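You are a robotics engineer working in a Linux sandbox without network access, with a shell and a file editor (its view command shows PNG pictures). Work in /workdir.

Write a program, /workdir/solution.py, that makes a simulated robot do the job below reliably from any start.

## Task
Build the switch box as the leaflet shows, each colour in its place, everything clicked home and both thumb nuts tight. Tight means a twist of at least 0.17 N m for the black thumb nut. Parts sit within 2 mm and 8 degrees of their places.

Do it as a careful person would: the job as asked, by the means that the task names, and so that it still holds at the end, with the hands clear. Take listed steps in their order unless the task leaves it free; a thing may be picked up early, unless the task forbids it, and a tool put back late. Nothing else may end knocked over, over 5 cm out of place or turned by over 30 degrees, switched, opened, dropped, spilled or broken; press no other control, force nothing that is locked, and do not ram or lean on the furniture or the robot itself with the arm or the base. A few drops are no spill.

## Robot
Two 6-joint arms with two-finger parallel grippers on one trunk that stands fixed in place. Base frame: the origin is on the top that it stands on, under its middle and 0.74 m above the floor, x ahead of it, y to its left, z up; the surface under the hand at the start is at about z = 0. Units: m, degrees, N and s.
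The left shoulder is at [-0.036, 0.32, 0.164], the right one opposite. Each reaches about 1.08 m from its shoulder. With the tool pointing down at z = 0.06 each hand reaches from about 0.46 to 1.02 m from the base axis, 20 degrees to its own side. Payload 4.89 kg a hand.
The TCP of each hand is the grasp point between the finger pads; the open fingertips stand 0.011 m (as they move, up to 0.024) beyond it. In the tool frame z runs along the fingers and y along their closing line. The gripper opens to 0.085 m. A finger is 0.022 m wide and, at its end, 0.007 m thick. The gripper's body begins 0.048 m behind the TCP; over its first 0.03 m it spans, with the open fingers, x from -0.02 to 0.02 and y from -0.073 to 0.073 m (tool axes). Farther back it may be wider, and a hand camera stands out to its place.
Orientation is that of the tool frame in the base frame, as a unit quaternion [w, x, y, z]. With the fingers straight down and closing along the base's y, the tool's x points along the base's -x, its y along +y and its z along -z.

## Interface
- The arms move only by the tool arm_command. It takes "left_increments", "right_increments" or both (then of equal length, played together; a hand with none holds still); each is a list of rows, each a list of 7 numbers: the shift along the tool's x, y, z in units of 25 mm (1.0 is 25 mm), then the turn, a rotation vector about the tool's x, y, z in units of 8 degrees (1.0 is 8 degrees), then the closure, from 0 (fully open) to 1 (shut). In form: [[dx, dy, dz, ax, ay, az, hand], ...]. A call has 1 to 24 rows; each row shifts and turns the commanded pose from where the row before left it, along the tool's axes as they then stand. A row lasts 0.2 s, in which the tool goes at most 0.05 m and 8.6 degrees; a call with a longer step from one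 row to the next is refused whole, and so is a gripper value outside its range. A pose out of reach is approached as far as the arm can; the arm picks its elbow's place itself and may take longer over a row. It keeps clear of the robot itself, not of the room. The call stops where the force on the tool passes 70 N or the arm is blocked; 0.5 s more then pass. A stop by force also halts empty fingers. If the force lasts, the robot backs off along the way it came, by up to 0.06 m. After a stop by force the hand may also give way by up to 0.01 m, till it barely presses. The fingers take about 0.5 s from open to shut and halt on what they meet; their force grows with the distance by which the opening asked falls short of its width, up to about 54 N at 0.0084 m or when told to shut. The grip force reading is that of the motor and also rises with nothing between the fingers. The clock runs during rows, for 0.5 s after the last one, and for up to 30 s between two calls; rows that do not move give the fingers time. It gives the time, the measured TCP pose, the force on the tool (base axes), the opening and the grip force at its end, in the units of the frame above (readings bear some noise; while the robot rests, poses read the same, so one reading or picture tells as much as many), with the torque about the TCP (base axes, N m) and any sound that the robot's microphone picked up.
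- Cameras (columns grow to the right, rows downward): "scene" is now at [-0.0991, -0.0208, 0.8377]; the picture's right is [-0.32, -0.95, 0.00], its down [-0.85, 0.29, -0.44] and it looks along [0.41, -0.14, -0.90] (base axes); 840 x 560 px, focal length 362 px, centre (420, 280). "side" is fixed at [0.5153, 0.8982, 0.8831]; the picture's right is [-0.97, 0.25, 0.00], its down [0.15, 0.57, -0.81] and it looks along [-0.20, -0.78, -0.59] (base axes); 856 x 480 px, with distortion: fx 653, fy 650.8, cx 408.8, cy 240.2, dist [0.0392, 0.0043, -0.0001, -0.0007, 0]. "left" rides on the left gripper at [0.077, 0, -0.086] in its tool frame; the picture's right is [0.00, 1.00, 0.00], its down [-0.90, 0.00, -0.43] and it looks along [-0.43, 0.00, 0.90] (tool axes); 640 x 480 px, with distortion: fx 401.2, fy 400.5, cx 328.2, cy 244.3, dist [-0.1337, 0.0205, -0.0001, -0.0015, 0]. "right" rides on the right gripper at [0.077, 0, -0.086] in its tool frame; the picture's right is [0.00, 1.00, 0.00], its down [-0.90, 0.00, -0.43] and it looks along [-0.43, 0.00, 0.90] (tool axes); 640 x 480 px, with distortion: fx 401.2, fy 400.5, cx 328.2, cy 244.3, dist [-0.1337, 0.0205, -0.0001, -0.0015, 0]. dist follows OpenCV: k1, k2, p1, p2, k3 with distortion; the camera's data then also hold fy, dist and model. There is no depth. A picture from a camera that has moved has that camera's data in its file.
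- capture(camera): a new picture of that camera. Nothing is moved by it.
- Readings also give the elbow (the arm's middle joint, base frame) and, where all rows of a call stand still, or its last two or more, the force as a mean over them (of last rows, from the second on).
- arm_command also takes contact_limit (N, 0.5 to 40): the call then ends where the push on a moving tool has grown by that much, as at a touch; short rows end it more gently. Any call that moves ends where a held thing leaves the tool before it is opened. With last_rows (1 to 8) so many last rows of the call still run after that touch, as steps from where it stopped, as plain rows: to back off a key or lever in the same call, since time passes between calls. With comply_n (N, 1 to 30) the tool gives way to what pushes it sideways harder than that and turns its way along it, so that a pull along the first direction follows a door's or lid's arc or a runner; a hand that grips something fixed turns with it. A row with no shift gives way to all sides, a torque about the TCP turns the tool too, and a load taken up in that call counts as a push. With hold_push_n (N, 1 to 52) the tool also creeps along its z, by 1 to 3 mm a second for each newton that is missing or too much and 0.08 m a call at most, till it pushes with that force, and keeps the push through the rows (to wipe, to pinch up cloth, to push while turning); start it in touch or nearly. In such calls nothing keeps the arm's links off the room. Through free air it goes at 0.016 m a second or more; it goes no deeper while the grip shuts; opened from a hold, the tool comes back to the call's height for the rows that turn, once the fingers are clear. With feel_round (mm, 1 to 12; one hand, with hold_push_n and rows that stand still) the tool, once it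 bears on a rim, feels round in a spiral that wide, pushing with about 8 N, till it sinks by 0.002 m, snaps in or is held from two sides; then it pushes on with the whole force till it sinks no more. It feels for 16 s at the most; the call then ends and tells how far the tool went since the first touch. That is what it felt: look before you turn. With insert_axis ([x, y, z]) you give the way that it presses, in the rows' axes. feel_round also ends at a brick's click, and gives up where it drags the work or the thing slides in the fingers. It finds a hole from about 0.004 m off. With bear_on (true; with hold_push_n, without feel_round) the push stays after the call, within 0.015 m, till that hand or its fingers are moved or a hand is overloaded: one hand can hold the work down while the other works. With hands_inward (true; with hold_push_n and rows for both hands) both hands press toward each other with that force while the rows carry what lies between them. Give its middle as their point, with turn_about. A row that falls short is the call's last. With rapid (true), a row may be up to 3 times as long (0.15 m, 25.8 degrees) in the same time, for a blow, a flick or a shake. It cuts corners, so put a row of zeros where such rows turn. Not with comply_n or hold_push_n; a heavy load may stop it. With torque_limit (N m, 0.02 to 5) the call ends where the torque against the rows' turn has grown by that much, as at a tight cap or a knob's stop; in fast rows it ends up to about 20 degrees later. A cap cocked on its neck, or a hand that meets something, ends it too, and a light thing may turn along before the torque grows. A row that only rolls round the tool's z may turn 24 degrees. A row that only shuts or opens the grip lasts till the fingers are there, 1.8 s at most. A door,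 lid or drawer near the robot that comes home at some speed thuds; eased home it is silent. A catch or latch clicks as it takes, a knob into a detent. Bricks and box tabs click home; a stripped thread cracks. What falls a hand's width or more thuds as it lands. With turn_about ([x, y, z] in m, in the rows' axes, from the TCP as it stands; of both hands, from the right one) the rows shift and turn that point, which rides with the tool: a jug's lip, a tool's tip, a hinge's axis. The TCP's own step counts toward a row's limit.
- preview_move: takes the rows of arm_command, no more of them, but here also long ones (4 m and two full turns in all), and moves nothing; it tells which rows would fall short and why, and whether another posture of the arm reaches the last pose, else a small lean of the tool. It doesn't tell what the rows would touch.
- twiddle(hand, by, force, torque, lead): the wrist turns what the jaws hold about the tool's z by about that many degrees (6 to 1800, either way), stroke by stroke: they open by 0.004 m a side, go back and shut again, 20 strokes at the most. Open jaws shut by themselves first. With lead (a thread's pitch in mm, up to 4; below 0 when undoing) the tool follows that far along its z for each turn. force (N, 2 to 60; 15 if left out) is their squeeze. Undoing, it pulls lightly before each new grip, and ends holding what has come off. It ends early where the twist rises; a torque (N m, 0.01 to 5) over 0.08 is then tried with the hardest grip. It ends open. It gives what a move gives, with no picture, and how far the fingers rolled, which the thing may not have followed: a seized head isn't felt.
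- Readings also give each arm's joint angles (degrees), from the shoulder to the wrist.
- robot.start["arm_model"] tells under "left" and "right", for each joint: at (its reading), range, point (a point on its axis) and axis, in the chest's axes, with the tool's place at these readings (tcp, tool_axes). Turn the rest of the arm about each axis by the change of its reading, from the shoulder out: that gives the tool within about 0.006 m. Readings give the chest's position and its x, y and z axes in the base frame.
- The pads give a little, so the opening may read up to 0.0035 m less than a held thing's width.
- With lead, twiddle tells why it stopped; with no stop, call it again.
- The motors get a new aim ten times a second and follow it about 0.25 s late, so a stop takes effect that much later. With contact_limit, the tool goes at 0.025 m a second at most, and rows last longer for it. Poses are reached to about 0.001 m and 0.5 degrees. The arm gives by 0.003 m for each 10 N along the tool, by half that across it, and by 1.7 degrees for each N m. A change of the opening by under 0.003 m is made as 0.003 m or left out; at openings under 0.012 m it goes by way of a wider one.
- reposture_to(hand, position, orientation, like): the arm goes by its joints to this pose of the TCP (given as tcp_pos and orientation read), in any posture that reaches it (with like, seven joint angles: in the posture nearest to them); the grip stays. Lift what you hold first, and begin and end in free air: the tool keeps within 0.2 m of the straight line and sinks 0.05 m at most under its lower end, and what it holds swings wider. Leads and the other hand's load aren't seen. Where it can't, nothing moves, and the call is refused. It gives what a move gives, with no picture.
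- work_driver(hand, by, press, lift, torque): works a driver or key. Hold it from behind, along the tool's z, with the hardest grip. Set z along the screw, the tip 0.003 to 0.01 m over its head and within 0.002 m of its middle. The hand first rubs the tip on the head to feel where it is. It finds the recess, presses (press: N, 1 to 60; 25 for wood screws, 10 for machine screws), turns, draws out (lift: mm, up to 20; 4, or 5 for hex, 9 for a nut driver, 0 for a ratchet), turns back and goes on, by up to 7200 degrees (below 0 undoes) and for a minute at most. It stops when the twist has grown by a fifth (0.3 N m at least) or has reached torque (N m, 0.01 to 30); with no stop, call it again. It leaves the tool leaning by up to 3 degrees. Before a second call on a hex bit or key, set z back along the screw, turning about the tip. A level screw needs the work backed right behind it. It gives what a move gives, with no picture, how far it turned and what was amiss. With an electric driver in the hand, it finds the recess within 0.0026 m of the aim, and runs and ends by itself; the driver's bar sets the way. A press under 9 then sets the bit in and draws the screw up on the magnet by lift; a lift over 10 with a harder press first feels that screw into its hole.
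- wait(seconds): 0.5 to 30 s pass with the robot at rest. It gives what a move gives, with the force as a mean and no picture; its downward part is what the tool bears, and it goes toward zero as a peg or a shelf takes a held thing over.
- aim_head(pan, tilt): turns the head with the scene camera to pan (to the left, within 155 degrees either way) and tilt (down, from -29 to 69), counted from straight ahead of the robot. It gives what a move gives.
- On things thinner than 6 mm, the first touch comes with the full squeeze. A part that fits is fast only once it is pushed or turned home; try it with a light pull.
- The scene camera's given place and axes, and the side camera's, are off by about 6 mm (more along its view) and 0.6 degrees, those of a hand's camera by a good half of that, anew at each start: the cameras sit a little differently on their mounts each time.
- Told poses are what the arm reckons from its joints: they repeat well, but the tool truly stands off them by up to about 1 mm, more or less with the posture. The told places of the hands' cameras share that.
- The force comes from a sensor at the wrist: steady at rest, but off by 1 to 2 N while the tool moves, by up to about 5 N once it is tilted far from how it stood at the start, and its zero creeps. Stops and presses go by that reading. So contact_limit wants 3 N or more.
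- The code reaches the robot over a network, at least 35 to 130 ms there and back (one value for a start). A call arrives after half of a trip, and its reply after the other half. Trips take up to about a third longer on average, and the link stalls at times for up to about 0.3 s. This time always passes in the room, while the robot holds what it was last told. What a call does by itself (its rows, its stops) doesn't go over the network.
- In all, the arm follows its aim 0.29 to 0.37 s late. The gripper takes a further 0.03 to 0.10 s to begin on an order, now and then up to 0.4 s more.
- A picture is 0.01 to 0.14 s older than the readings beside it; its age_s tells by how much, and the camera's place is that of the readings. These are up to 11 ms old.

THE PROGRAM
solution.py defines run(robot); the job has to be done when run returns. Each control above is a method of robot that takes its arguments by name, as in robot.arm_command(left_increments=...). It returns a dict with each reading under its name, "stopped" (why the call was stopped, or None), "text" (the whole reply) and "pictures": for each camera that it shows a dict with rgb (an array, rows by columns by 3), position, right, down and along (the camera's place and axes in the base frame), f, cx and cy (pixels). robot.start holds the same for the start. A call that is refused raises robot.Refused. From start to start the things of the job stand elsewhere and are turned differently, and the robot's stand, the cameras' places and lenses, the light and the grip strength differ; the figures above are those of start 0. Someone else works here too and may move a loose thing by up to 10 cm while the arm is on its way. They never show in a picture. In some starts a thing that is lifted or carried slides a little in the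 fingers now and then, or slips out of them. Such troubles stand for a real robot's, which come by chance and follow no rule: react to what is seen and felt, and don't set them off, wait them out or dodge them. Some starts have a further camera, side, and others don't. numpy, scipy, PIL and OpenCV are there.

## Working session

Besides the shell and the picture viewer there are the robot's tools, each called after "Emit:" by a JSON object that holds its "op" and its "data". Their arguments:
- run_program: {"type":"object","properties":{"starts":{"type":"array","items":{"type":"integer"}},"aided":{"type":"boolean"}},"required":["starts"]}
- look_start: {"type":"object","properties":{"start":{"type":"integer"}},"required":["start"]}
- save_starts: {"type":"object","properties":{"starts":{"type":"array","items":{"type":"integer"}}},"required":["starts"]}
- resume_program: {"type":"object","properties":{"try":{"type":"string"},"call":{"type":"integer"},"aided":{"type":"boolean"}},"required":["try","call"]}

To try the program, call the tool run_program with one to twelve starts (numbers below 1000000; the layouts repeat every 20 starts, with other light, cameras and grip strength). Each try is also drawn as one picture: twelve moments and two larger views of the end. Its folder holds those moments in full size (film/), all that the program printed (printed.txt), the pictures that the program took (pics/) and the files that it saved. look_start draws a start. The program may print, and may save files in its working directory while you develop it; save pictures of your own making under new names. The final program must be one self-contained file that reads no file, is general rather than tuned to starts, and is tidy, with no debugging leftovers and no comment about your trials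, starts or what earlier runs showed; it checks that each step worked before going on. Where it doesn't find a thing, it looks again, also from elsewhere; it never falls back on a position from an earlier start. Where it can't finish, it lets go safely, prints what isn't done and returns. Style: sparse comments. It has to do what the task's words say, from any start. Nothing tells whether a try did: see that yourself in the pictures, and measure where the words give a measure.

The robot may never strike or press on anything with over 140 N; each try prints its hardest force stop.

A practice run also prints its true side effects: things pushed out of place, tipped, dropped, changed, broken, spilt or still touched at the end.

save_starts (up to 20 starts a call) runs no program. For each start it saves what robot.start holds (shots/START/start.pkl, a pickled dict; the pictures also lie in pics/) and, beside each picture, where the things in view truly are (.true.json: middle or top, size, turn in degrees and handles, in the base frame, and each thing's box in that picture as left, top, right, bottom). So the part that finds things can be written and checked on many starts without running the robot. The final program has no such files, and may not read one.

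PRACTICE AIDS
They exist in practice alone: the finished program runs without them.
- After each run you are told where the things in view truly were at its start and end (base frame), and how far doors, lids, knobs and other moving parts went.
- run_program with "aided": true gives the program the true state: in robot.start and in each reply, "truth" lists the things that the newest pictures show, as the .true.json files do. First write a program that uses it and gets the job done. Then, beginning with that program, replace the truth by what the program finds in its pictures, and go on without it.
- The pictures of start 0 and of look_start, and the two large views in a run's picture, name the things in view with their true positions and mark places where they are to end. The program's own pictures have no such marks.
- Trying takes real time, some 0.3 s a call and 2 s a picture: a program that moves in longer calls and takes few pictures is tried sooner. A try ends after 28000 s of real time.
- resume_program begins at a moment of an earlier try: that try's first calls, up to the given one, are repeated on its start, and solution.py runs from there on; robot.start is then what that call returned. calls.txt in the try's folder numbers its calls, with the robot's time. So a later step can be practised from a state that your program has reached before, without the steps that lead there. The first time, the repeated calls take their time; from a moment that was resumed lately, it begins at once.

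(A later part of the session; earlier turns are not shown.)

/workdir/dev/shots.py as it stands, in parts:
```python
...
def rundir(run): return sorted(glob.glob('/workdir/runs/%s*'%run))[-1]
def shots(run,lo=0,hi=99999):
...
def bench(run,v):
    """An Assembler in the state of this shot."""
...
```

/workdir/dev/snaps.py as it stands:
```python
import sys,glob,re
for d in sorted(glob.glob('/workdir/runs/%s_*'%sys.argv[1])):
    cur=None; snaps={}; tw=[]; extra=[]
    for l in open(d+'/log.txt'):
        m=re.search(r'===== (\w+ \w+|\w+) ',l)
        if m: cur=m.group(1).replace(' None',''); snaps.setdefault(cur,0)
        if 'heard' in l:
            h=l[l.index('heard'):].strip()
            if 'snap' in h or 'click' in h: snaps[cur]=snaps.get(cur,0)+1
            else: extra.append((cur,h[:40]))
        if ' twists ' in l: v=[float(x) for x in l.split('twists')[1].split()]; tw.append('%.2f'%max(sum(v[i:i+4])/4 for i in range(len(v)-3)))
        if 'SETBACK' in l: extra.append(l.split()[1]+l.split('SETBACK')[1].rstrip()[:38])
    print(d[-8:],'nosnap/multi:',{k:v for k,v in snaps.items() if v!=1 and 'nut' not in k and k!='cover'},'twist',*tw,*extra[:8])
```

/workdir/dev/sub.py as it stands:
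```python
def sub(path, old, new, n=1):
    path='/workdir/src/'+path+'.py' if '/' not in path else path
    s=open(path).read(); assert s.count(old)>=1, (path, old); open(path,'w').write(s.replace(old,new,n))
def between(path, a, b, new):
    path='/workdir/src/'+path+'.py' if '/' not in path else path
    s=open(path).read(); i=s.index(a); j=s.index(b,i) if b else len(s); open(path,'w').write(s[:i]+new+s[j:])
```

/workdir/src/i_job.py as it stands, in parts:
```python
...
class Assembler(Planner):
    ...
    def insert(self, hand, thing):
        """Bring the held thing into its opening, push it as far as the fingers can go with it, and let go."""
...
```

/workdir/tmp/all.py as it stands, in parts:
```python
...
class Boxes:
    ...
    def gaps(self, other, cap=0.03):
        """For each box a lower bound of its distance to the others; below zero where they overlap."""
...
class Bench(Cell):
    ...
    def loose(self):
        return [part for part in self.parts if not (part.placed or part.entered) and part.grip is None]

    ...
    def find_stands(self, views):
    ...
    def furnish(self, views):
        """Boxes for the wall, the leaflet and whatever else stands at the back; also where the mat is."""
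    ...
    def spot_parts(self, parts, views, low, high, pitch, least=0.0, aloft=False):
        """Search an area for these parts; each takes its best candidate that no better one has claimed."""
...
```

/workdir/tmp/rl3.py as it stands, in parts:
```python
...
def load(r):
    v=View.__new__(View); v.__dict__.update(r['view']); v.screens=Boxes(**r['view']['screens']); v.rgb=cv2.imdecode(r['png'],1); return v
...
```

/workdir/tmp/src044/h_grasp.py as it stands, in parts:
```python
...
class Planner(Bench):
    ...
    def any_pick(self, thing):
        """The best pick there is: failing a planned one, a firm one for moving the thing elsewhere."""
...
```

Emit:
{"op": "run_program", "data": {"starts": [157,177,122,123,124,126,127,128,131,132,133,135]}}

```text
start 157: the program ran to its end; ended at 1634 s after 876 calls; force stops 0; side effects: none; picture: runs/044_start157/film.png
truly, at the start (base frame, m): steel chassis middle [0.239, 0.137, 0.036], turned -8.0 degrees; grey cover middle [0.314, 0.302, 0.028], turned -134.0 degrees; brown blade fuse middle [0.434, -0.249, 0.002], turned -106.0 degrees; red blade fuse middle [0.3, 0.044, 0.002], turned 85.0 degrees; blue blade fuse middle [0.31, -0.063, 0.002], turned 127.0 degrees; yellow blade fuse middle [0.239, -0.065, 0.002], turned 12.0 degrees; plug-in relay middle [0.312, -0.385, 0.008], turned -40.0 degrees; black thumb nut middle [0.187, -0.391, 0.008], turned -129.0 degrees; black thumb nut middle [0.266, -0.199, 0.021], turned -129.0 degrees; panel voltmeter middle [0.388, -0.282, 0.011], turned -76.0 degrees; red rocker switch middle [0.062, -0.207, 0.007], turned 108.0 degrees; green rocker switch middle [0.311, -0.129, 0.022], turned 0.0 degrees; yellow rocker switch middle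 [0.154, -0.043, 0.007], turned 57.0 degrees; blue rocker switch middle [0.139, -0.116, 0.007], turned -74.0 degrees; red pilot lamp middle [0.119, -0.327, 0.006], turned -15.0 degrees; green pilot lamp middle [0.236, 0.053, 0.006], turned -118.0 degrees
truly, at the end (base frame, m): steel chassis middle [0.241, 0.138, 0.036], turned -8.0 degrees; grey cover middle [0.241, 0.138, 0.033], turned -8.0 degrees; brown blade fuse middle [0.302, 0.129, 0.017], turned -8.0 degrees; red blade fuse middle [0.255, 0.136, 0.017], turned -8.0 degrees; blue blade fuse middle [0.231, 0.14, 0.017], turned -8.0 degrees; yellow blade fuse middle [0.279, 0.133, 0.017], turned -8.0 degrees; plug-in relay middle [0.19, 0.146, 0.023], turned -8.0 degrees; black thumb nut middle [0.145, 0.152, 0.069], turned -54.0 degrees; black thumb nut middle [0.337, 0.124, 0.069], turned -179.0 degrees; panel voltmeter middle [0.189, 0.146, 0.055], turned -8.0 degrees; red rocker switch middle [0.236, 0.13, 0.055], turned -9.0 degrees; green rocker switch middle [0.259, 0.127, 0.055], turned -8.0 degrees; yellow rocker switch middle [0.283, 0.123, 0.055], turned -9.0 degrees; blue rocker switch middle [0.307, 0.12, 0.055], turned -8.0 degrees; red pilot lamp middle [0.239, 0.156, 0.058], turned 163.0 degrees; green pilot lamp middle [0.263, 0.152, 0.058], turned 174.0 degrees
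red fuse: it slipped out of the fingers
The switch box is built.

start 177: the program did not end by itself; ended at 487 s after 314 calls; force stops 0; side effects: none; picture: runs/044_start177/film.png
truly, at the start (base frame, m): steel chassis middle [0.239, 0.137, 0.036], turned -8.0 degrees; grey cover middle [0.314, 0.302, 0.028], turned -134.0 degrees; brown blade fuse middle [0.434, -0.249, 0.002], turned -106.0 degrees; red blade fuse middle [0.3, 0.044, 0.002], turned 85.0 degrees; blue blade fuse middle [0.31, -0.063, 0.002], turned 127.0 degrees; yellow blade fuse middle [0.239, -0.065, 0.002], turned 12.0 degrees; plug-in relay middle [0.312, -0.385, 0.008], turned -40.0 degrees; black thumb nut middle [0.187, -0.391, 0.008], turned -129.0 degrees; black thumb nut middle [0.266, -0.199, 0.021], turned -129.0 degrees; panel voltmeter middle [0.388, -0.282, 0.011], turned -76.0 degrees; red rocker switch middle [0.062, -0.207, 0.007], turned 108.0 degrees; green rocker switch middle [0.311, -0.129, 0.022], turned 0.0 degrees; yellow rocker switch middle [0.154, -0.043, 0.007], turned 57.0 degrees; blue rocker switch middle [0.139, -0.116, 0.007], turned -74.0 degrees; red pilot lamp middle [0.119, -0.327, 0.006], turned -15.0 degrees; green pilot lamp middle [0.236, 0.053, 0.006], turned -118.0 degrees
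truly, at the end (base frame, m): steel chassis middle [0.241, 0.137, 0.036], turned -9.0 degrees; grey cover middle [0.241, 0.137, 0.033], turned -9.0 degrees; brown blade fuse middle [0.302, 0.128, 0.017], turned -9.0 degrees; red blade fuse middle [0.255, 0.135, 0.017], turned -9.0 degrees; blue blade fuse middle [0.231, 0.139, 0.017], turned -9.0 degrees; yellow blade fuse middle [0.279, 0.132, 0.017], turned -9.0 degrees; plug-in relay middle [0.19, 0.146, 0.023], turned -9.0 degrees; black thumb nut middle [0.187, -0.391, 0.008], turned -129.0 degrees; black thumb nut middle [0.266, -0.199, 0.021], turned -129.0 degrees; panel voltmeter middle [0.388, -0.282, 0.011], turned -76.0 degrees; red rocker switch middle [0.062, -0.207, 0.007], turned 108.0 degrees; green rocker switch middle [0.311, -0.129, 0.022], turned 0.0 degrees; yellow rocker switch middle [0.154, -0.043, 0.007], turned 57.0 degrees; blue rocker switch middle [0.139, -0.116, 0.007], turned -74.0 degrees; red pilot lamp middle [0.119, -0.327, 0.006], turned -15.0 degrees; green pilot lamp middle [0.236, 0.053, 0.006], turned -118.0 degrees

start 122: the program ran to its end; ended at 1521 s after 858 calls; force stops 0; side effects: none; picture: runs/044_start122/film.png
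truly, at the start (base frame, m): steel chassis middle [0.305, 0.14, 0.036], turned -90.0 degrees; grey cover middle [0.302, 0.463, 0.028], turned 115.0 degrees; brown blade fuse middle [0.373, 0.008, 0.002], turned -37.0 degrees; red blade fuse middle [0.362, 0.131, 0.002], turned 25.0 degrees; blue blade fuse middle [0.37, -0.292, 0.002], turned 60.0 degrees; yellow blade fuse middle [0.136, -0.111, 0.002], turned -131.0 degrees; plug-in relay middle [0.437, -0.028, 0.008], turned -103.0 degrees; black thumb nut middle [0.178, 0.052, 0.008], turned 33.0 degrees; black thumb nut middle [0.222, -0.11, 0.008], turned 36.0 degrees; panel voltmeter middle [0.309, -0.043, 0.024], turned -171.0 degrees; red rocker switch middle [0.133, -0.185, 0.007], turned -87.0 degrees; green rocker switch middle [0.409, 0.175, 0.007], turned 24.0 degrees; yellow rocker switch middle [0.068, 0.061, 0.007], turned -97.0 degrees; blue rocker switch middle [0.434, 0.236, 0.007], turned -104.0 degrees; red pilot lamp middle [0.456, 0.182, 0.006], turned -1.0 degrees; green pilot lamp middle [0.18, 0.149, 0.006], turned 92.0 degrees
truly, at the end (base frame, m): steel chassis middle [0.301, 0.138, 0.036], turned -90.0 degrees; grey cover middle [0.301, 0.138, 0.033], turned -90.0 degrees; brown blade fuse middle [0.301, 0.076, 0.017], turned -90.0 degrees; red blade fuse middle [0.301, 0.124, 0.017], turned -90.0 degrees; blue blade fuse middle [0.301, 0.148, 0.017], turned -90.0 degrees; plug-in relay middle [0.301, 0.19, 0.023], turned -90.0 degrees; black thumb nut middle [0.301, 0.041, 0.069], turned -2.0 degrees; black thumb nut middle [0.3, 0.235, 0.069], turned -4.0 degrees; panel voltmeter middle [0.3, 0.19, 0.055], turned -90.0 degrees; red rocker switch middle [0.292, 0.142, 0.055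], turned -89.0 degrees; green rocker switch middle [0.292, 0.118, 0.055], turned -90.0 degrees; yellow rocker switch middle [0.292, 0.094, 0.055], turned -89.0 degrees; blue rocker switch middle [0.292, 0.07, 0.055], turned -90.0 degrees; red pilot lamp middle [0.318, 0.143, 0.058], turned 46.0 degrees; green pilot lamp middle [0.318, 0.119, 0.058], turned -170.0 degrees; yellow pilot lamp middle [0.318, 0.095, 0.058], turned 176.0 degrees
The switch box is built.

start 123: the program ran to its end; ended at 1541 s after 842 calls; force stops 0; side effects: none; picture: runs/044_start123/film.png
truly, at the start (base frame, m): steel chassis middle [0.375, 0.188, 0.036], turned 83.0 degrees; grey cover middle [0.251, 0.445, 0.028], turned 93.0 degrees; brown blade fuse middle [0.181, -0.249, 0.002], turned 23.0 degrees; red blade fuse middle [0.274, 0.041, 0.002], turned 13.0 degrees; blue blade fuse middle [0.35, 0.027, 0.002], turned 65.0 degrees; yellow blade fuse middle [0.202, -0.21, 0.002], turned 98.0 degrees; plug-in relay middle [0.089, -0.148, 0.008], turned -99.0 degrees; black thumb nut middle [0.422, -0.133, 0.008], turned -99.0 degrees; black thumb nut middle [0.455, -0.027, 0.008], turned 9.0 degrees; panel voltmeter middle [0.18, -0.057, 0.011], turned 110.0 degrees; red rocker switch middle [0.481, -0.102, 0.007], turned 121.0 degrees; green rocker switch middle [0.453, -0.228, 0.007], turned 106.0 degrees; yellow rocker switch middle [0.25, 0.092, 0.007], turned -158.0 degrees; blue rocker switch middle [0.237, 0.001, 0.007], turned 174.0 degrees; red pilot lamp middle [0.508, 0.013, 0.006], turned -19.0 degrees; green pilot lamp middle [0.454, 0.106, 0.006], turned 168.0 degrees
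truly, at the end (base frame, m): steel chassis middle [0.376, 0.188, 0.036], turned 84.0 degrees; grey cover middle [0.377, 0.187, 0.033], turned 84.0 degrees; brown blade fuse middle [0.383, 0.249, 0.017], turned 84.0 degrees; red blade fuse middle [0.378, 0.202, 0.017], turned 84.0 degrees; blue blade fuse middle [0.375, 0.178, 0.017], turned 84.0 degrees; yellow blade fuse middle [0.38, 0.225, 0.017], turned 84.0 degrees; plug-in relay middle [0.371, 0.136, 0.024], turned 84.0 degrees; black thumb nut middle [0.387, 0.284, 0.069], turned -73.0 degrees; black thumb nut middle [0.366, 0.091, 0.069], turned 118.0 degrees; panel voltmeter middle [0.371, 0.135, 0.055], turned 84.0 degrees; red rocker switch middle [0.385, 0.182, 0.055], turned 84.0 degrees; green rocker switch middle [0.388, 0.206, 0.055], turned 84.0 degrees; yellow rocker switch middle [0.391, 0.23, 0.055], turned 83.0 degrees; blue rocker switch middle [0.393, 0.254, 0.055], turned 83.0 degrees; red pilot lamp middle [0.36, 0.185, 0.058], turned -10.0 degrees; green pilot lamp middle [0.362, 0.209, 0.058], turned 178.0 degrees
The switch box is built.

start 124: the program ran to its end; ended at 1408 s after 805 calls; force stops 0; side effects: none; picture: runs/044_start124/film.png
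truly, at the start (base frame, m): steel chassis middle [0.238, 0.132, 0.036], turned -170.0 degrees; grey cover middle [0.27, 0.323, 0.028], turned 177.0 degrees; brown blade fuse middle [0.391, -0.036, 0.002], turned -33.0 degrees; red blade fuse middle [0.471, -0.043, 0.002], turned 40.0 degrees; blue blade fuse middle [0.258, 0.024, 0.002], turned 57.0 degrees; yellow blade fuse middle [0.335, -0.022, 0.002], turned -123.0 degrees; plug-in relay middle [0.465, -0.116, 0.008], turned -34.0 degrees; black thumb nut middle [0.433, -0.295, 0.008], turned 9.0 degrees; black thumb nut middle [0.425, -0.353, 0.008], turned 83.0 degrees; panel voltmeter middle [0.203, -0.226, 0.011], turned 112.0 degrees; red rocker switch middle [0.418, 0.146, 0.007], turned -10.0 degrees; green rocker switch middle [0.273, -0.079, 0.007], turned -141.0 degrees; yellow rocker switch middle [0.373, -0.421, 0.007], turned 70.0 degrees; blue rocker switch middle [0.155, -0.051, 0.007], turned 103.0 degrees; red pilot lamp middle [0.463, 0.016, 0.006], turned 37.0 degrees; green pilot lamp middle [0.288, -0.036, 0.006], turned -171.0 degrees
truly, at the end (base frame, m): steel chassis middle [0.236, 0.128, 0.036], turned -170.0 degrees; grey cover middle [0.237, 0.127, 0.033], turned -170.0 degrees; brown blade fuse middle [0.175, 0.117, 0.017], turned -170.0 degrees; red blade fuse middle [0.222, 0.125, 0.017], turned -170.0 degrees; blue blade fuse middle [0.246, 0.129, 0.017], turned -170.0 degrees; yellow blade fuse middle [0.199, 0.121, 0.017], turned -170.0 degrees; plug-in relay middle [0.287, 0.137, 0.023], turned -170.0 degrees; black thumb nut middle [0.141, 0.11, 0.069], turned 83.0 degrees; black thumb nut middle [0.332, 0.145, 0.069], turned 159.0 degrees; panel voltmeter middle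 [0.288, 0.136, 0.055], turned -170.0 degrees; red rocker switch middle [0.239, 0.137, 0.055], turned -169.0 degrees; green rocker switch middle [0.216, 0.132, 0.055], turned -170.0 degrees; yellow rocker switch middle [0.192, 0.128, 0.055], turned -170.0 degrees; blue rocker switch middle [0.169, 0.124, 0.055], turned -170.0 degrees; red pilot lamp middle [0.244, 0.111, 0.058], turned 7.0 degrees; green pilot lamp middle [0.22, 0.107, 0.058], turned 69.0 degrees
The switch box is built.

start 126: the program ran to its end; ended at 1563 s after 862 calls; force stops 0; side effects: none; picture: runs/044_start126/film.png
truly, at the start (base frame, m): steel chassis middle [0.207, 0.084, 0.036], turned 41.0 degrees; grey cover middle [0.208, 0.275, 0.028], turned -171.0 degrees; brown blade fuse middle [0.364, 0.006, 0.002], turned 104.0 degrees; red blade fuse middle [0.416, 0.034, 0.002], turned 66.0 degrees; blue blade fuse middle [0.201, -0.261, 0.002], turned -177.0 degrees; yellow blade fuse middle [0.367, -0.392, 0.002], turned -120.0 degrees; plug-in relay middle [0.523, -0.198, 0.008], turned 88.0 degrees; black thumb nut middle [0.208, -0.184, 0.008], turned 9.0 degrees; black thumb nut middle [0.32, -0.102, 0.008], turned -54.0 degrees; panel voltmeter middle [0.328, -0.179, 0.024], turned 38.0 degrees; red rocker switch middle [0.312, -0.403, 0.007], turned 80.0 degrees; green rocker switch middle [0.429, -0.275, 0.007], turned 123.0 degrees; yellow rocker switch middle [0.356, 0.056, 0.007], turned -92.0 degrees; blue rocker switch middle [0.428, -0.118, 0.007], turned -30.0 degrees; red pilot lamp middle [0.475, -0.179, 0.006], turned -62.0 degrees; green pilot lamp middle [0.46, -0.363, 0.006], turned -58.0 degrees
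truly, at the end (base frame, m): steel chassis middle [0.205, 0.084, 0.036], turned 40.0 degrees; grey cover middle [0.205, 0.083, 0.033], turned 40.0 degrees; brown blade fuse middle [0.253, 0.124, 0.017], turned 40.0 degrees; red blade fuse middle [0.216, 0.093, 0.017], turned 40.0 degrees; blue blade fuse middle [0.198, 0.078, 0.017], turned 40.0 degrees; yellow blade fuse middle [0.235, 0.108, 0.017], turned 40.0 degrees; plug-in relay middle [0.165, 0.051, 0.023], turned 40.0 degrees; black thumb nut middle [0.131, 0.022, 0.069], turned -41.0 degrees; black thumb nut middle [0.28, 0.146, 0.069], turned -127.0 degrees; panel voltmeter middle [0.165, 0.05, 0.055], turned 40.0 degrees; red rocker switch middle [0.208, 0.074, 0.055], turned 40.0 degrees; green rocker switch middle [0.226, 0.089, 0.055], turned 39.0 degrees; yellow rocker switch middle [0.245, 0.104, 0.055], turned 39.0 degrees; blue rocker switch middle [0.263, 0.12, 0.055], turned 40.0 degrees; red pilot lamp middle [0.191, 0.094, 0.058], turned -57.0 degrees; green pilot lamp middle [0.21, 0.109, 0.058], turned -136.0 degrees
The switch box is built.

start 127: the program ran to its end; ended at 1571 s after 887 calls; force stops 0; side effects: none; picture: runs/044_start127/film.png
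truly, at the start (base frame, m): steel chassis middle [0.252, 0.184, 0.036], turned -169.0 degrees; grey cover middle [0.364, 0.415, 0.028], turned -14.0 degrees; brown blade fuse middle [0.455, -0.005, 0.002], turned -48.0 degrees; red blade fuse middle [0.236, -0.247, 0.002], turned -17.0 degrees; blue blade fuse middle [0.525, -0.199, 0.002], turned -77.0 degrees; yellow blade fuse middle [0.443, 0.128, 0.002], turned -101.0 degrees; plug-in relay middle [0.361, 0.089, 0.008], turned -20.0 degrees; black thumb nut middle [0.436, -0.159, 0.008], turned -99.0 degrees; black thumb nut middle [0.458, 0.071, 0.008], turned 47.0 degrees; panel voltmeter middle [0.381, -0.29, 0.011], turned -162.0 degrees; red rocker switch middle [0.172, -0.012, 0.007], turned 34.0 degrees; green rocker switch middle [0.448, -0.054, 0.007], turned -81.0 degrees; yellow rocker switch middle [0.303, 0.046, 0.007], turned 87.0 degrees; blue rocker switch middle [0.245, -0.013, 0.007], turned -19.0 degrees; red pilot lamp middle [0.253, -0.294, 0.006], turned 114.0 degrees; green pilot lamp middle [0.2, 0.056, 0.006], turned 140.0 degrees
truly, at the end (base frame, m): steel chassis middle [0.248, 0.182, 0.036], turned -169.0 degrees; grey cover middle [0.247, 0.182, 0.033], turned -170.0 degrees; brown blade fuse middle [0.187, 0.171, 0.017], turned -169.0 degrees; red blade fuse middle [0.234, 0.179, 0.017], turned -169.0 degrees; blue blade fuse middle [0.258, 0.184, 0.017], turned -169.0 degrees; yellow blade fuse middle [0.21, 0.175, 0.018], turned -169.0 degrees; plug-in relay middle [0.299, 0.191, 0.023], turned -169.0 degrees; black thumb nut middle [0.343, 0.2, 0.069], turned 145.0 degrees; black thumb nut middle [0.152, 0.164, 0.069], turned 111.0 degrees; panel voltmeter middle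 [0.298, 0.191, 0.055], turned -169.0 degrees; red rocker switch middle [0.249, 0.191, 0.055], turned -169.0 degrees; green rocker switch middle [0.226, 0.187, 0.055], turned -170.0 degrees; yellow rocker switch middle [0.202, 0.182, 0.055], turned -170.0 degrees; blue rocker switch middle [0.179, 0.178, 0.055], turned -170.0 degrees; red pilot lamp middle [0.254, 0.166, 0.058], turned -173.0 degrees; green pilot lamp middle [0.231, 0.161, 0.058], turned 102.0 degrees
The switch box is built.

start 128: the program ran to its end; ended at 1684 s after 951 calls; force stops 0; side effects: none; picture: runs/044_start128/film.png
truly, at the start (base frame, m): steel chassis middle [0.235, 0.114, 0.036], turned 178.0 degrees; grey cover middle [0.35, 0.325, 0.028], turned -161.0 degrees; brown blade fuse middle [0.14, -0.072, 0.002], turned -71.0 degrees; red blade fuse middle [0.434, 0.067, 0.002], turned -111.0 degrees; blue blade fuse middle [0.331, -0.353, 0.002], turned -79.0 degrees; yellow blade fuse middle [0.247, 0.208, 0.002], turned 57.0 degrees; plug-in relay middle [0.345, -0.02, 0.008], turned -33.0 degrees; black thumb nut middle [0.202, -0.007, 0.008], turned -7.0 degrees; black thumb nut middle [0.245, -0.073, 0.01], turned -129.0 degrees; panel voltmeter middle [0.466, -0.008, 0.011], turned 137.0 degrees; red rocker switch middle [0.329, 0.039, 0.007], turned 174.0 degrees; yellow rocker switch middle [0.24, -0.236, 0.01], turned 177.0 degrees; blue rocker switch middle [0.276, 0.019, 0.007], turned -7.0 degrees; red pilot lamp middle [0.31, 0.178, 0.006], turned 136.0 degrees; green pilot lamp middle [0.086, -0.047, 0.006], turned -134.0 degrees; yellow pilot lamp middle [0.405, -0.136, 0.006], turned -104.0 degrees
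truly, at the end (base frame, m): steel chassis middle [0.23, 0.11, 0.036], turned 179.0 degrees; grey cover middle [0.23, 0.11, 0.033], turned 179.0 degrees; brown blade fuse middle [0.168, 0.111, 0.017], turned -1.0 degrees; red blade fuse middle [0.216, 0.11, 0.017], turned 179.0 degrees; yellow blade fuse middle [0.192, 0.111, 0.017], turned 179.0 degrees; plug-in relay middle [0.282, 0.108, 0.023], turned 179.0 degrees; black thumb nut middle [0.327, 0.107, 0.069], turned 31.0 degrees; black thumb nut middle [0.133, 0.112, 0.069], turned 113.0 degrees; panel voltmeter middle [0.282, 0.109, 0.055], turned 179.0 degrees; red rocker switch middle [0.235, 0.119, 0.055], turned 179.0 degrees; green rocker switch middle [0.211, 0.119, 0.055], turned 178.0 degrees; yellow rocker switch middle [0.187, 0.12, 0.055], turned 178.0 degrees; blue rocker switch middle [0.163, 0.121, 0.055], turned 178.0 degrees; red pilot lamp middle [0.234, 0.093, 0.058], turned -88.0 degrees; green pilot lamp middle [0.21, 0.093, 0.058], turned 163.0 degrees; yellow pilot lamp middle [0.186, 0.094, 0.058], turned 98.0 degrees
brown fuse: it sits badly in the hand
The switch box is built.

start 131: the program ran to its end; ended at 1661 s after 902 calls; force stops 1, the hardest at 70 N; side effects: none; picture: runs/044_start131/film.png
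truly, at the start (base frame, m): steel chassis middle [0.34, 0.168, 0.036], turned 130.0 degrees; grey cover middle [0.362, 0.423, 0.028], turned 7.0 degrees; brown blade fuse middle [0.219, -0.412, 0.002], turned -66.0 degrees; red blade fuse middle [0.21, -0.329, 0.002], turned -72.0 degrees; blue blade fuse middle [0.335, -0.085, 0.002], turned -73.0 degrees; yellow blade fuse middle [0.266, -0.037, 0.002], turned -159.0 degrees; plug-in relay middle [0.463, -0.023, 0.008], turned -70.0 degrees; black thumb nut middle [0.374, 0.016, 0.008], turned 1.0 degrees; black thumb nut middle [0.266, -0.372, 0.008], turned 82.0 degrees; panel voltmeter middle [0.304, -0.277, 0.024], turned 129.0 degrees; red rocker switch middle [0.169, 0.147, 0.007], turned 160.0 degrees; green rocker switch middle [0.196, -0.027, 0.007], turned 68.0 degrees; yellow rocker switch middle [0.295, 0.01, 0.007], turned 160.0 degrees; blue rocker switch middle [0.47, -0.332, 0.007], turned 165.0 degrees; red pilot lamp middle [0.162, -0.246, 0.006], turned 65.0 degrees; green pilot lamp middle [0.451, -0.197, 0.006], turned -74.0 degrees
truly, at the end (base frame, m): steel chassis middle [0.33, 0.167, 0.036], turned 128.0 degrees; grey cover middle [0.33, 0.167, 0.033], turned 128.0 degrees; brown blade fuse middle [0.292, 0.216, 0.018], turned 128.0 degrees; red blade fuse middle [0.321, 0.178, 0.017], turned 128.0 degrees; blue blade fuse middle [0.336, 0.159, 0.017], turned 128.0 degrees; yellow blade fuse middle [0.307, 0.197, 0.017], turned 128.0 degrees; plug-in relay middle [0.363, 0.126, 0.023], turned 128.0 degrees; black thumb nut middle [0.27, 0.243, 0.069], turned -10.0 degrees; black thumb nut middle [0.391, 0.091, 0.069], turned -92.0 degrees; panel voltmeter middle [0.362, 0.126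, 0.055], turned 128.0 degrees; red rocker switch middle [0.339, 0.17, 0.055], turned 128.0 degrees; green rocker switch middle [0.324, 0.188, 0.055], turned 128.0 degrees; yellow rocker switch middle [0.31, 0.207, 0.055], turned 128.0 degrees; blue rocker switch middle [0.295, 0.226, 0.055], turned 128.0 degrees; red pilot lamp middle [0.319, 0.154, 0.058], turned -148.0 degrees; green pilot lamp middle [0.304, 0.172, 0.058], turned 44.0 degrees
The switch box is built.

start 132: the program ran to its end; ended at 1504 s after 840 calls; force stops 0; side effects: none; picture: runs/044_start132/film.png
truly, at the start (base frame, m): steel chassis middle [0.187, 0.163, 0.036], turned -166.0 degrees; grey cover middle [0.382, 0.392, 0.028], turned -94.0 degrees; brown blade fuse middle [0.114, -0.04, 0.002], turned -20.0 degrees; red blade fuse middle [0.439, -0.124, 0.002], turned 117.0 degrees; blue blade fuse middle [0.445, 0.188, 0.002], turned -55.0 degrees; yellow blade fuse middle [0.435, -0.075, 0.002], turned 29.0 degrees; plug-in relay middle [0.418, 0.005, 0.008], turned 27.0 degrees; black thumb nut middle [0.259, -0.304, 0.008], turned -92.0 degrees; black thumb nut middle [0.202, -0.097, 0.008], turned 102.0 degrees; panel voltmeter middle [0.36, -0.137, 0.024], turned -105.0 degrees; red rocker switch middle [0.151, -0.132, 0.007], turned -94.0 degrees; green rocker switch middle [0.477, -0.195, 0.007], turned -46.0 degrees; yellow rocker switch middle [0.517, -0.258, 0.007], turned -80.0 degrees; blue rocker switch middle [0.35, 0.099, 0.007], turned 85.0 degrees; red pilot lamp middle [0.181, -0.233, 0.006], turned 110.0 degrees; green pilot lamp middle [0.478, -0.244, 0.006], turned -108.0 degrees
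truly, at the end (base frame, m): steel chassis middle [0.182, 0.161, 0.036], turned -164.0 degrees; grey cover middle [0.182, 0.162, 0.033], turned -164.0 degrees; brown blade fuse middle [0.122, 0.145, 0.017], turned -164.0 degrees; red blade fuse middle [0.168, 0.158, 0.017], turned -164.0 degrees; blue blade fuse middle [0.191, 0.164, 0.017], turned -164.0 degrees; yellow blade fuse middle [0.145, 0.151, 0.017], turned -164.0 degrees; plug-in relay middle [0.232, 0.175, 0.023], turned -164.0 degrees; black thumb nut middle [0.275, 0.187, 0.069], turned 67.0 degrees; black thumb nut middle [0.088, 0.135, 0.069], turned 134.0 degrees; panel voltmeter middle [0.232, 0.176, 0.055], turned -164.0 degrees; red rocker switch middle [0.183, 0.171, 0.055], turned -165.0 degrees; green rocker switch middle [0.16, 0.165, 0.055], turned -164.0 degrees; yellow rocker switch middle [0.137, 0.159, 0.055], turned -165.0 degrees; blue rocker switch middle [0.114, 0.152, 0.055], turned -165.0 degrees; red pilot lamp middle [0.19, 0.146, 0.058], turned -153.0 degrees; green pilot lamp middle [0.167, 0.14, 0.058], turned -156.0 degrees
The switch box is built.

start 133: the program ran to its end; ended at 1759 s after 965 calls; force stops 0; side effects: none; picture: runs/044_start133/film.png
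truly, at the start (base frame, m): steel chassis middle [0.195, 0.173, 0.036], turned -45.0 degrees; grey cover middle [0.358, 0.161, 0.028], turned -93.0 degrees; brown blade fuse middle [0.422, -0.012, 0.002], turned 16.0 degrees; red blade fuse middle [0.055, -0.067, 0.002], turned 95.0 degrees; blue blade fuse middle [0.375, -0.037, 0.002], turned -134.0 degrees; yellow blade fuse middle [0.105, 0.033, 0.002], turned -167.0 degrees; plug-in relay middle [0.161, -0.06, 0.008], turned 163.0 degrees; black thumb nut middle [0.276, -0.267, 0.008], turned -168.0 degrees; black thumb nut middle [0.394, -0.257, 0.008], turned -46.0 degrees; panel voltmeter middle [0.276, 0.005, 0.011], turned -135.0 degrees; red rocker switch middle [0.446, -0.126, 0.007], turned -33.0 degrees; green rocker switch middle [0.352, 0.021, 0.007], turned -97.0 degrees; yellow rocker switch middle [0.375, -0.193, 0.007], turned -67.0 degrees; blue rocker switch middle [0.055, -0.156, 0.007], turned 155.0 degrees; red pilot lamp middle [0.093, -0.023, 0.006], turned -42.0 degrees; green pilot lamp middle [0.509, -0.015, 0.006], turned -163.0 degrees
truly, at the end (base frame, m): steel chassis middle [0.193, 0.169, 0.036], turned -44.0 degrees; grey cover middle [0.192, 0.169, 0.033], turned -43.0 degrees; brown blade fuse middle [0.238, 0.126, 0.017], turned -44.0 degrees; red blade fuse middle [0.203, 0.159, 0.017], turned -44.0 degrees; blue blade fuse middle [0.186, 0.176, 0.017], turned -44.0 degrees; yellow blade fuse middle [0.221, 0.143, 0.017], turned -44.0 degrees; plug-in relay middle [0.155, 0.205, 0.023], turned -44.0 degrees; black thumb nut middle [0.263, 0.102, 0.069], turned 50.0 degrees; black thumb nut middle [0.123, 0.236, 0.069], turned 78.0 degrees; panel voltmeter middle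 [0.155, 0.205, 0.055], turned -43.0 degrees; red rocker switch middle [0.183, 0.165, 0.055], turned -44.0 degrees; green rocker switch middle [0.201, 0.149, 0.055], turned -45.0 degrees; yellow rocker switch middle [0.218, 0.132, 0.055], turned -43.0 degrees; blue rocker switch middle [0.236, 0.116, 0.055], turned -43.0 degrees; red pilot lamp middle [0.201, 0.184, 0.058], turned 141.0 degrees; green pilot lamp middle [0.219, 0.168, 0.058], turned 148.0 degrees
The switch box is built.

start 135: the program ran to its end; ended at 1642 s after 965 calls; force stops 1, the hardest at 70 N; side effects: none; picture: runs/044_start135/film.png
truly, at the start (base frame, m): steel chassis middle [0.305, 0.09, 0.036], turned -90.0 degrees; grey cover middle [0.274, 0.31, 0.028], turned -150.0 degrees; brown blade fuse middle [0.37, 0.039, 0.002], turned -104.0 degrees; red blade fuse middle [0.384, -0.002, 0.002], turned 173.0 degrees; blue blade fuse middle [0.233, -0.176, 0.002], turned 178.0 degrees; yellow blade fuse middle [0.387, -0.336, 0.002], turned -126.0 degrees; plug-in relay middle [0.194, -0.315, 0.008], turned -94.0 degrees; black thumb nut middle [0.31, -0.185, 0.021], turned -29.0 degrees; black thumb nut middle [0.425, -0.283, 0.008], turned -6.0 degrees; panel voltmeter middle [0.196, -0.171, 0.011], turned 82.0 degrees; red rocker switch middle [0.559, -0.148, 0.007], turned 24.0 degrees; green rocker switch middle [0.226, -0.387, 0.007], turned -98.0 degrees; yellow rocker switch middle [0.139, 0.065, 0.007], turned 13.0 degrees; blue rocker switch middle [0.478, -0.271, 0.007], turned -127.0 degrees; red pilot lamp middle [0.446, -0.07, 0.006], turned 27.0 degrees; green pilot lamp middle [0.22, 0.054, 0.006], turned 95.0 degrees
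truly, at the end (base frame, m): steel chassis middle [0.298, 0.084, 0.036], turned -91.0 degrees; grey cover middle [0.297, 0.084, 0.033], turned -91.0 degrees; brown blade fuse middle [0.297, 0.022, 0.017], turned -91.0 degrees; red blade fuse middle [0.298, 0.07, 0.017], turned -91.0 degrees; blue blade fuse middle [0.298, 0.094, 0.017], turned -91.0 degrees; yellow blade fuse middle [0.297, 0.046, 0.017], turned -91.0 degrees; plug-in relay middle [0.299, 0.136, 0.023], turned -91.0 degrees; black thumb nut middle [0.3, 0.181, 0.069], turned 111.0 degrees; black thumb nut middle [0.296, -0.013, 0.069], turned 22.0 degrees; panel voltmeter middle [0.298, 0.136, 0.055], turned -91.0 degrees; red rocker switch middle [0.289, 0.088, 0.055], turned -91.0 degrees; green rocker switch middle [0.288, 0.064, 0.055], turned -91.0 degrees; yellow rocker switch middle [0.288, 0.04, 0.055], turned -91.0 degrees; blue rocker switch middle [0.287, 0.016, 0.055], turned -91.0 degrees; red pilot lamp middle [0.315, 0.088, 0.058], turned 169.0 degrees; green pilot lamp middle [0.314, 0.064, 0.058], turned 100.0 degrees
brown fuse: it is not home
brown fuse: it is not home
The switch box is built.
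```

```bash
cd /workdir; ls -la runs/044_start177 | head -30; echo ---; tail -5 runs/044_start177/printed.txt; echo ---; tail -12 runs/044_start177/log.txt | cut -c1-220; echo ---; tail -4 runs/044_start177/calls.txt; python3 dev/snaps.py 044
```

```text
total 38184
drwxr-xr-x   5 agent agent     4096 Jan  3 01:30 .
drwxr-xr-x 153 agent agent     4096 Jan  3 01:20 ..
-rw-r--r--   1 agent agent     7099 Jan  1  1970 calls.txt
drwxr-xr-x   2 agent agent     4096 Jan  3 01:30 film
-rw-r--r--   1 agent agent  1432485 Jan  1  1970 film.png
-rw-r--r--   1 agent agent     9130 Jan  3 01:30 log.txt
-rw-r--r--   1 agent agent   202399 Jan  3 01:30 moves.pkl
drwxr-xr-x   2 agent agent     4096 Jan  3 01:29 ov
drwxr-xr-x   2 agent agent     4096 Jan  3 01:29 pics
-rw-r--r--   1 agent agent        0 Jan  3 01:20 printed.txt
-rw-r--r--   1 agent agent 27419185 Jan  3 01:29 shots.pkl
-rw-r--r--   1 agent agent   125033 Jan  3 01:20 solution.py
-rw-r--r--   1 agent agent  1405941 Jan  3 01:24 state118.pkl
-rw-r--r--   1 agent agent  1405941 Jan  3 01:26 state161.pkl
-rw-r--r--   1 agent agent  1405941 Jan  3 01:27 state212.pkl
-rw-r--r--   1 agent agent  1405941 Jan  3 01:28 state268.pkl
-rw-r--r--   1 agent agent  1405941 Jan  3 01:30 state314.pkl
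-rw-r--r--   1 agent agent  1405941 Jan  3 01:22 state34.pkl
-rw-r--r--   1 agent agent  1405941 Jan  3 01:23 state76.pkl
---
---
 428.3 #283 register 0.68 [-0.16  1.06  0.69  0.1  -0.09 -0.14]
 428.3 #284 gauge right 1 merit 0.61 change [-0.02  0.06 -0.06 -0.15 -0.04  0.  ] w 56.0
 453.2 #292 register 0.69 [-0.5  -0.16  0.35  0.19  0.08  0.03]
 453.2 #292 register 0.75 [-1.83  1.45 -0.82 -0.05  0.22 -0.27]
 453.2 #292 gauge right 2 merit 0.74 change [-0.57 -0.01 -0.5   0.78  0.16 -0.26] w 56.0
 458.6 #296  left 8.79 side [ 0.3 -0.7] F [ 0.  -0.1 -1.2]
 458.6 #296 enter right cover -> True cpu 0.0
 463.9 #301  bear 7.7:0(0,0) 5.8:5(-1,-1) 5.8:15(0,-0) 5.8:18(0,-2) 5.8:3(-0,0)
 473.7 #306  bear 4.5:13(1,1) 4.5:18(1,0) 4.5:2(1,3)
 484.2 #312  bear 3.0:15(-1,1) 3.0:16(2,1) 3.0:18(2,1) 3.1:2(1,4)
 484.2 #312 shuffle_down right -> True cpu 0.1
 487.4 #314 ===== first nut [ 187. -391.    8.]
---
311 483.3 s arm_command
312 484.2 s arm_command
313 486.1 s arm_command
314 487.4 s arm_command
start122 nosnap/multi: {} twist 0.31 0.34
start123 nosnap/multi: {} twist 0.35 0.30
start124 nosnap/multi: {} twist 0.31 0.35
start126 nosnap/multi: {} twist 0.29 0.33
start127 nosnap/multi: {} twist 0.31 0.31
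start128 nosnap/multi: {} twist 0.29 0.33 #213 brown fuse it sits badly in the hand
start131 nosnap/multi: {} twist 0.30 0.34
start132 nosnap/multi: {} twist 0.29 0.31
start133 nosnap/multi: {} twist 0.32 0.32
start135 nosnap/multi: {} twist 0.32 0.28 #249 brown fuse it is not home #272 brown fuse it is not home
start157 nosnap/multi: {} twist 0.29 0.30 #90 red fuse it slipped out of the finger
start177 nosnap/multi: {} twist
```

```bash
cd /workdir && grep -n "passed its limit" runs/044_start13[15]/log.txt | cut -c1-200; free -m; df -h /workdir /tmp | cat; du -sh runs | cat
```

```text
runs/044_start131/log.txt:153: 547.6 #326    ! stopped in row 3 (left hand): the force on the tool passed its limit at 70 N (the readings are from after the stop); the commanded heard: snap
runs/044_start135/log.txt:116: 389.1 #271    ! stopped in row 7 (right hand): the force on the tool passed its limit at 70 N (the readings are from after the stop); the commande
               total        used        free      shared  buff/cache   available
Mem:            3984         324        3715          13         138        3660
Swap:              0           0           0
Filesystem      Size  Used Avail Use% Mounted on
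/dev/vda        252G   18G   64G  22% /
/dev/vda        252G   18G   64G  22% /
16G	runs
```

```bash
cd /workdir && cat src/a_core.py; cat dev/fakes.sh
```

```text
import collections
import functools
import itertools

import cv2
import numpy as np
from scipy import fft, ndimage
from scipy.spatial import ConvexHull
from scipy.spatial.transform import Rotation

X, Y, Z = np.eye(3)
MM = 0.001
DOWN = np.diag([-1.0, 1.0, -1.0])


class Trouble(Exception):
    """A step did not work; it may be tried again."""


# ---------------------------------------------------------------- geometry

def unit(v):
    v = np.asarray(v, float)
    return v / np.maximum(np.linalg.norm(v, axis=-1, keepdims=True), 1e-12)


def norm(v):
    return np.linalg.norm(v, axis=-1)


def cross(a, b):
    a, b = np.asarray(a, float), np.asarray(b, float)
    return a[..., [1, 2, 0]] * b[..., [2, 0, 1]] - a[..., [2, 0, 1]] * b[..., [1, 2, 0]]


def dot(a, b):
    return (a * b).sum(-1)


def expm(v):
    return cv2.Rodrigues(np.asarray(v, float))[0]


def logm(R):
    return Rotation.from_matrix(R).as_rotvec()


def turn(axis, deg):
    return expm(unit(axis) * np.radians(deg))


def angle(Ra, Rb):
    return np.degrees(np.arccos(np.clip(((Ra * Rb).sum((-1, -2)) - 1) / 2, -1, 1)))


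def frame(R=np.eye(3), p=(0, 0, 0)):
    T = np.zeros((*np.broadcast_shapes(np.shape(R)[:-2], np.shape(p)[:-1]), 4, 4))
    T[..., :3, :3], T[..., :3, 3], T[..., 3, 3] = R, p, 1
    return T


def inv(T):
    return np.linalg.inv(T)


def apply(T, points):
    return np.asarray(points, float) @ T[:3, :3].T + T[:3, 3]


def moved(T, shift):
    return frame(T[..., :3, :3], T[..., :3, 3] + shift)


def backed(T, by):
    return moved(T, -by * T[..., :3, 2])


def axes(y, z):
    z = unit(z)
    x = unit(cross(y, z))
    return np.stack([x, cross(z, x), z + 0 * x], -1)


def slant(a, b):
    return np.degrees(np.arccos(np.clip(dot(a, b), -1, 1)))


def heading(T):
    return np.degrees(np.arctan2(T[1, 0], T[0, 0]))


def flat(x, y, yaw, z=0.0):
    return frame(turn(Z, yaw), (x, y, z))


class Boxes:
    """Oriented boxes: centres, axes (as columns) and half sizes."""

    def __init__(self, c=(), R=(), h=()):
        self.c = np.reshape(c, (-1, 3))
        self.R = np.reshape(R, (-1, 3, 3))
        self.h = np.reshape(h, (-1, 3))

    @staticmethod
    def spans(rows):
        """From rows of x0, x1, y0, y1, z0, z1 in millimetres."""
        r = np.reshape(rows, (-1, 3, 2)) * MM
        return Boxes(r.mean(2), np.tile(np.eye(3), (len(r), 1, 1)), abs(r[..., 1] - r[..., 0]) / 2)

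    def __add__(self, other):
        return Boxes(np.r_[self.c, other.c], np.r_[self.R, other.R], np.r_[self.h, other.h])

    def __getitem__(self, which):
        return Boxes(self.c[which], self.R[which], self.h[which])

    def __len__(self):
        return len(self.c)

    def at(self, T):
        """Copies at one or more poses, pose by pose."""
        T = np.reshape(T, (-1, 4, 4))
        c = np.einsum('tij,bj->tbi', T[:, :3, :3], self.c) + T[:, None, :3, 3]
        return Boxes(c, T[:, None, :3, :3] @ self.R, np.tile(self.h, (len(T), 1)))

    def grown(self, by):
        return Boxes(self.c, self.R, self.h + by)

    def widened(self, by):
        return self.grown(by * (abs(self.R[:, 2]) < 0.9))

    def reach(self):
        return np.einsum('bij,bj->bi', abs(self.R), self.h)

    def corners(self):
        signs = np.array(list(itertools.product((-1, 1), repeat=3)))
        return self.c[:, None] + np.einsum('bij,bkj->bki', self.R, signs * self.h[:, None])

    def distance(self, points):
        """From each point to the nearest box."""
        if not len(self):
            return np.ones(np.shape(points)[:-1])
        local = np.einsum('...bi,bij->...bj', np.asarray(points)[..., None, :] - self.c, self.R)
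        over = abs(local) - self.h
        return (norm(np.maximum(over, 0)) + np.minimum(over.max(-1), 0)).min(-1)

    def hide(self, eye, points):
        """Which of the points lie behind a box, seen from the eye."""
        rays = np.reshape(points, (-1, 3)) - eye
        out = np.zeros(len(rays), bool)
        if len(rays):
            way, away = unit(rays.mean(0)), self.c - eye
            cone = np.arccos(np.clip((unit(rays) @ way).min(), -1, 1)) + np.arcsin(np.minimum(norm(self.h) / norm(away), 1))
            for k in np.flatnonzero((unit(away) @ way > np.cos(np.minimum(cone, 3))) | (norm(self.h) > norm(away))):
                slope = self.R[k].T @ rays.T + 1e-12
                middle, half = (away[k] @ self.R[k])[:, None] / slope, self.h[k][:, None] / abs(slope)
                enter = (middle - half).max(0)
                out |= (enter < (middle + half).min(0)) & (enter < 1) & (enter > 0)
        return out.reshape(np.shape(points)[:-1])

    def gaps(self, other, cap=0.03):
        """For each box a lower bound of its distance to the others; below zero where they overlap."""
        out = np.full(len(self), cap)
        if not len(other) or not len(self):
            return out
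        reach = self.reach() + cap
        other = other[((other.c + other.reach() > (self.c - reach).min(0)) & (other.c - other.reach() < (self.c + reach).max(0))).all(1)]
        near = abs(self.c[:, None] - other.c) < reach[:, None] + other.reach()
        i, j = np.nonzero(near.all(-1))
        A, B = self.R[i].transpose(0, 2, 1), other.R[j].transpose(0, 2, 1)
        mixed = cross(A[:, :, None], B[:, None]).reshape(-1, 9, 3)
        ways = np.concatenate([A, B, unit(mixed)], 1)
        gap = (abs(ways @ (self.c[i] - other.c[j])[..., None]) - abs(ways @ self.R[i]) @ self.h[i][..., None]
               - abs(ways @ other.R[j]) @ other.h[j][..., None])[..., 0]
        gap[:, 6:][norm(mixed) < 1e-3] = -1
        np.minimum.at(out, i, gap.max(1))
        return out

    def room(self, poses, others, cap=0.03):
        """The smallest gap to the others at each of the poses."""
        return self.at(poses).gaps(others, cap).reshape(-1, len(self)).min(1)
#!/bin/bash
cd /workdir; export OMP_NUM_THREADS=1 OPENBLAS_NUM_THREADS=1; rm -f tmp/fk_*
echo "$@" | tr ' ' '\n' | xargs -P2 -I{} sh -c 'python3 dev/fake.py {} > tmp/fk_{} 2>&1'
for s in "$@"; do grep -v -E '^  File "/nix|^Thread' tmp/fk_$s | head -14 | cut -c1-300; done
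```

```bash
cd /workdir && export OMP_NUM_THREADS=1 OPENBLAS_NUM_THREADS=1; cat > tmp/mem.py <<'EOF'
import sys,resource,tracemalloc,time; sys.path.insert(0,'/workdir/dev')
from shots import *
print('rss after import',resource.getrusage(0).ru_maxrss//1024)
run='044_start177'
v=shots(run,292,314)[-1]; b=bench(run,v); st=pickle.load(open(rundir(run)+'/state314.pkl','rb'))
for t,d in zip(b.things,st['things']): t.__dict__.update(d)
for h in b.hands: h.load=None
tracemalloc.start()
for t in b.loose():
    if t.T is None: continue
    tracemalloc.reset_peak(); t0=time.time(); p=b.any_pick(t); print(t.name,p is not None,'peak MB',tracemalloc.get_traced_memory()[1]>>20,'%.1fs'%(time.time()-t0))
print('rss',resource.getrusage(0).ru_maxrss//1024)
vs=shots(run,0,34); b=bench(run,vs[-1])
for name,f in (('find_stands',lambda:b.find_stands(vs)),('furnish',lambda:b.furnish(vs)),('spot',lambda:b.spot_parts(b.loose(), vs, (0, -0.72), (0.68, 0.46), 0.002, 0.9))):
    tracemalloc.reset_peak(); f(); print(name,'now/peak MB',[x>>20 for x in tracemalloc.get_traced_memory()])
print('rss',resource.getrusage(0).ru_maxrss//1024)
EOF
timeout 550 python3 tmp/mem.py; sed -n '/^def pinch/,/^class Planner/p' src/h_grasp.py
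```

```text
rss after import 82
first nut True peak MB 991 11.7s
second nut True peak MB 0 0.0s
meter True peak MB 0 0.0s
red rocker True peak MB 28 0.3s
yellow rocker True peak MB 28 0.3s
blue rocker True peak MB 28 0.3s
red lamp True peak MB 17 2.5s
green lamp True peak MB 17 0.3s
yellow lamp True peak MB 17 0.3s
blue lamp True peak MB 17 0.3s
rss 1108
find_stands now/peak MB [123, 205]
furnish now/peak MB [128, 148]
spot now/peak MB [168, 197]
rss 1108
def pinch(thing, R, tips):
    """Width and bearing area for pads with axes R whose ends lie at tips, all in the thing's frame."""
    k = np.argmax(abs(R[:, 1]))
    if k == 2:
        off = (thing.shape.middle - tips) @ R
        inside = np.minimum(0.011 - abs(off[:, 0]), -off[:, 2])
        return np.full(len(tips), thing.shape.size[2].round(4)), np.clip(inside, 0, 0.005) * 0.005
    boxes = thing.shape.boxes
    boxes = boxes[boxes.h.min(1) > 0.0006]
    pitch, low, high = thing.shape.radius / 40, thing.shape.points.min(0), thing.shape.points.max(0)
    u, z = np.meshgrid(np.arange(low[1 - k], high[1 - k], pitch), np.arange(low[2], high[2], pitch))
    u, z = u.reshape(-1, 1), z.reshape(-1, 1)
    half = np.sqrt(np.maximum(boxes.h[:, k] ** 2 - thing.round * u ** 2, 0))
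    thick = 2 * (half * (abs(u - boxes.c[:, 1 - k]) < boxes.h[:, 1 - k]) * (abs(z - boxes.c[:, 2]) < boxes.h[:, 2])).max(1)
    points = (u * np.eye(3)[1 - k] + z * Z)[thick > 0] @ R
    thick, tips = thick[thick > 0], tips @ R
    inside = np.minimum(0.011 - abs(points[:, 0] - tips[:, :1]), tips[:, 2:] - points[:, 2])
    width = (thick * (inside > -0.001)).max(1)
    return width.round(4), ((inside > 0.0003) & (thick > width[:, None] - 0.0003)).sum(1) * pitch ** 2


def room_between(thing, grips, width, final):
    """Room between the hands while one takes the thing from the other, for each grip of the giver."""
    span = FITS[thing.kind].width * MM
    taker = (gripper(span) + gripper(span + 0.01)).at([backed(inv(final), by) for by in (0, 0.03, 0.06)])
    return (gripper(width) + gripper(width + 0.01)).room(inv(grips), taker, 0.003)


class Planner(Bench):
```

```bash
cd /workdir && export OMP_NUM_THREADS=1 OPENBLAS_NUM_THREADS=1; python3 - <<'EOF'
import sys; sys.path.insert(0,'/workdir/dev')
from sub import *
sub('a_core','''        out = np.full(len(self), cap)
        if not len(other)''','''        if len(self) > BATCH:
            return np.concatenate([self[k:k + BATCH].gaps(other, cap) for k in range(0, len(self), BATCH)])
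        out = np.full(len(self), cap)
        if not len(other)''')
sub('a_core','''DOWN = np.diag([-1.0, 1.0, -1.0])
''','''DOWN = np.diag([-1.0, 1.0, -1.0])
BATCH = 400  # boxes tested at once, which bounds the memory needed
''')
EOF
timeout 550 python3 tmp/mem.py; grep -n "BATCH" src/*.py | wc -l
```

```text
rss after import 82
first nut True peak MB 21 7.7s
second nut True peak MB 0 0.0s
meter True peak MB 0 0.0s
red rocker True peak MB 13 0.3s
yellow rocker True peak MB 13 0.3s
blue rocker True peak MB 13 0.3s
red lamp True peak MB 17 2.5s
green lamp True peak MB 17 0.3s
yellow lamp True peak MB 17 0.3s
blue lamp True peak MB 17 0.3s
rss 119
find_stands now/peak MB [123, 205]
furnish now/peak MB [128, 148]
spot now/peak MB [168, 197]
rss 315
3
```

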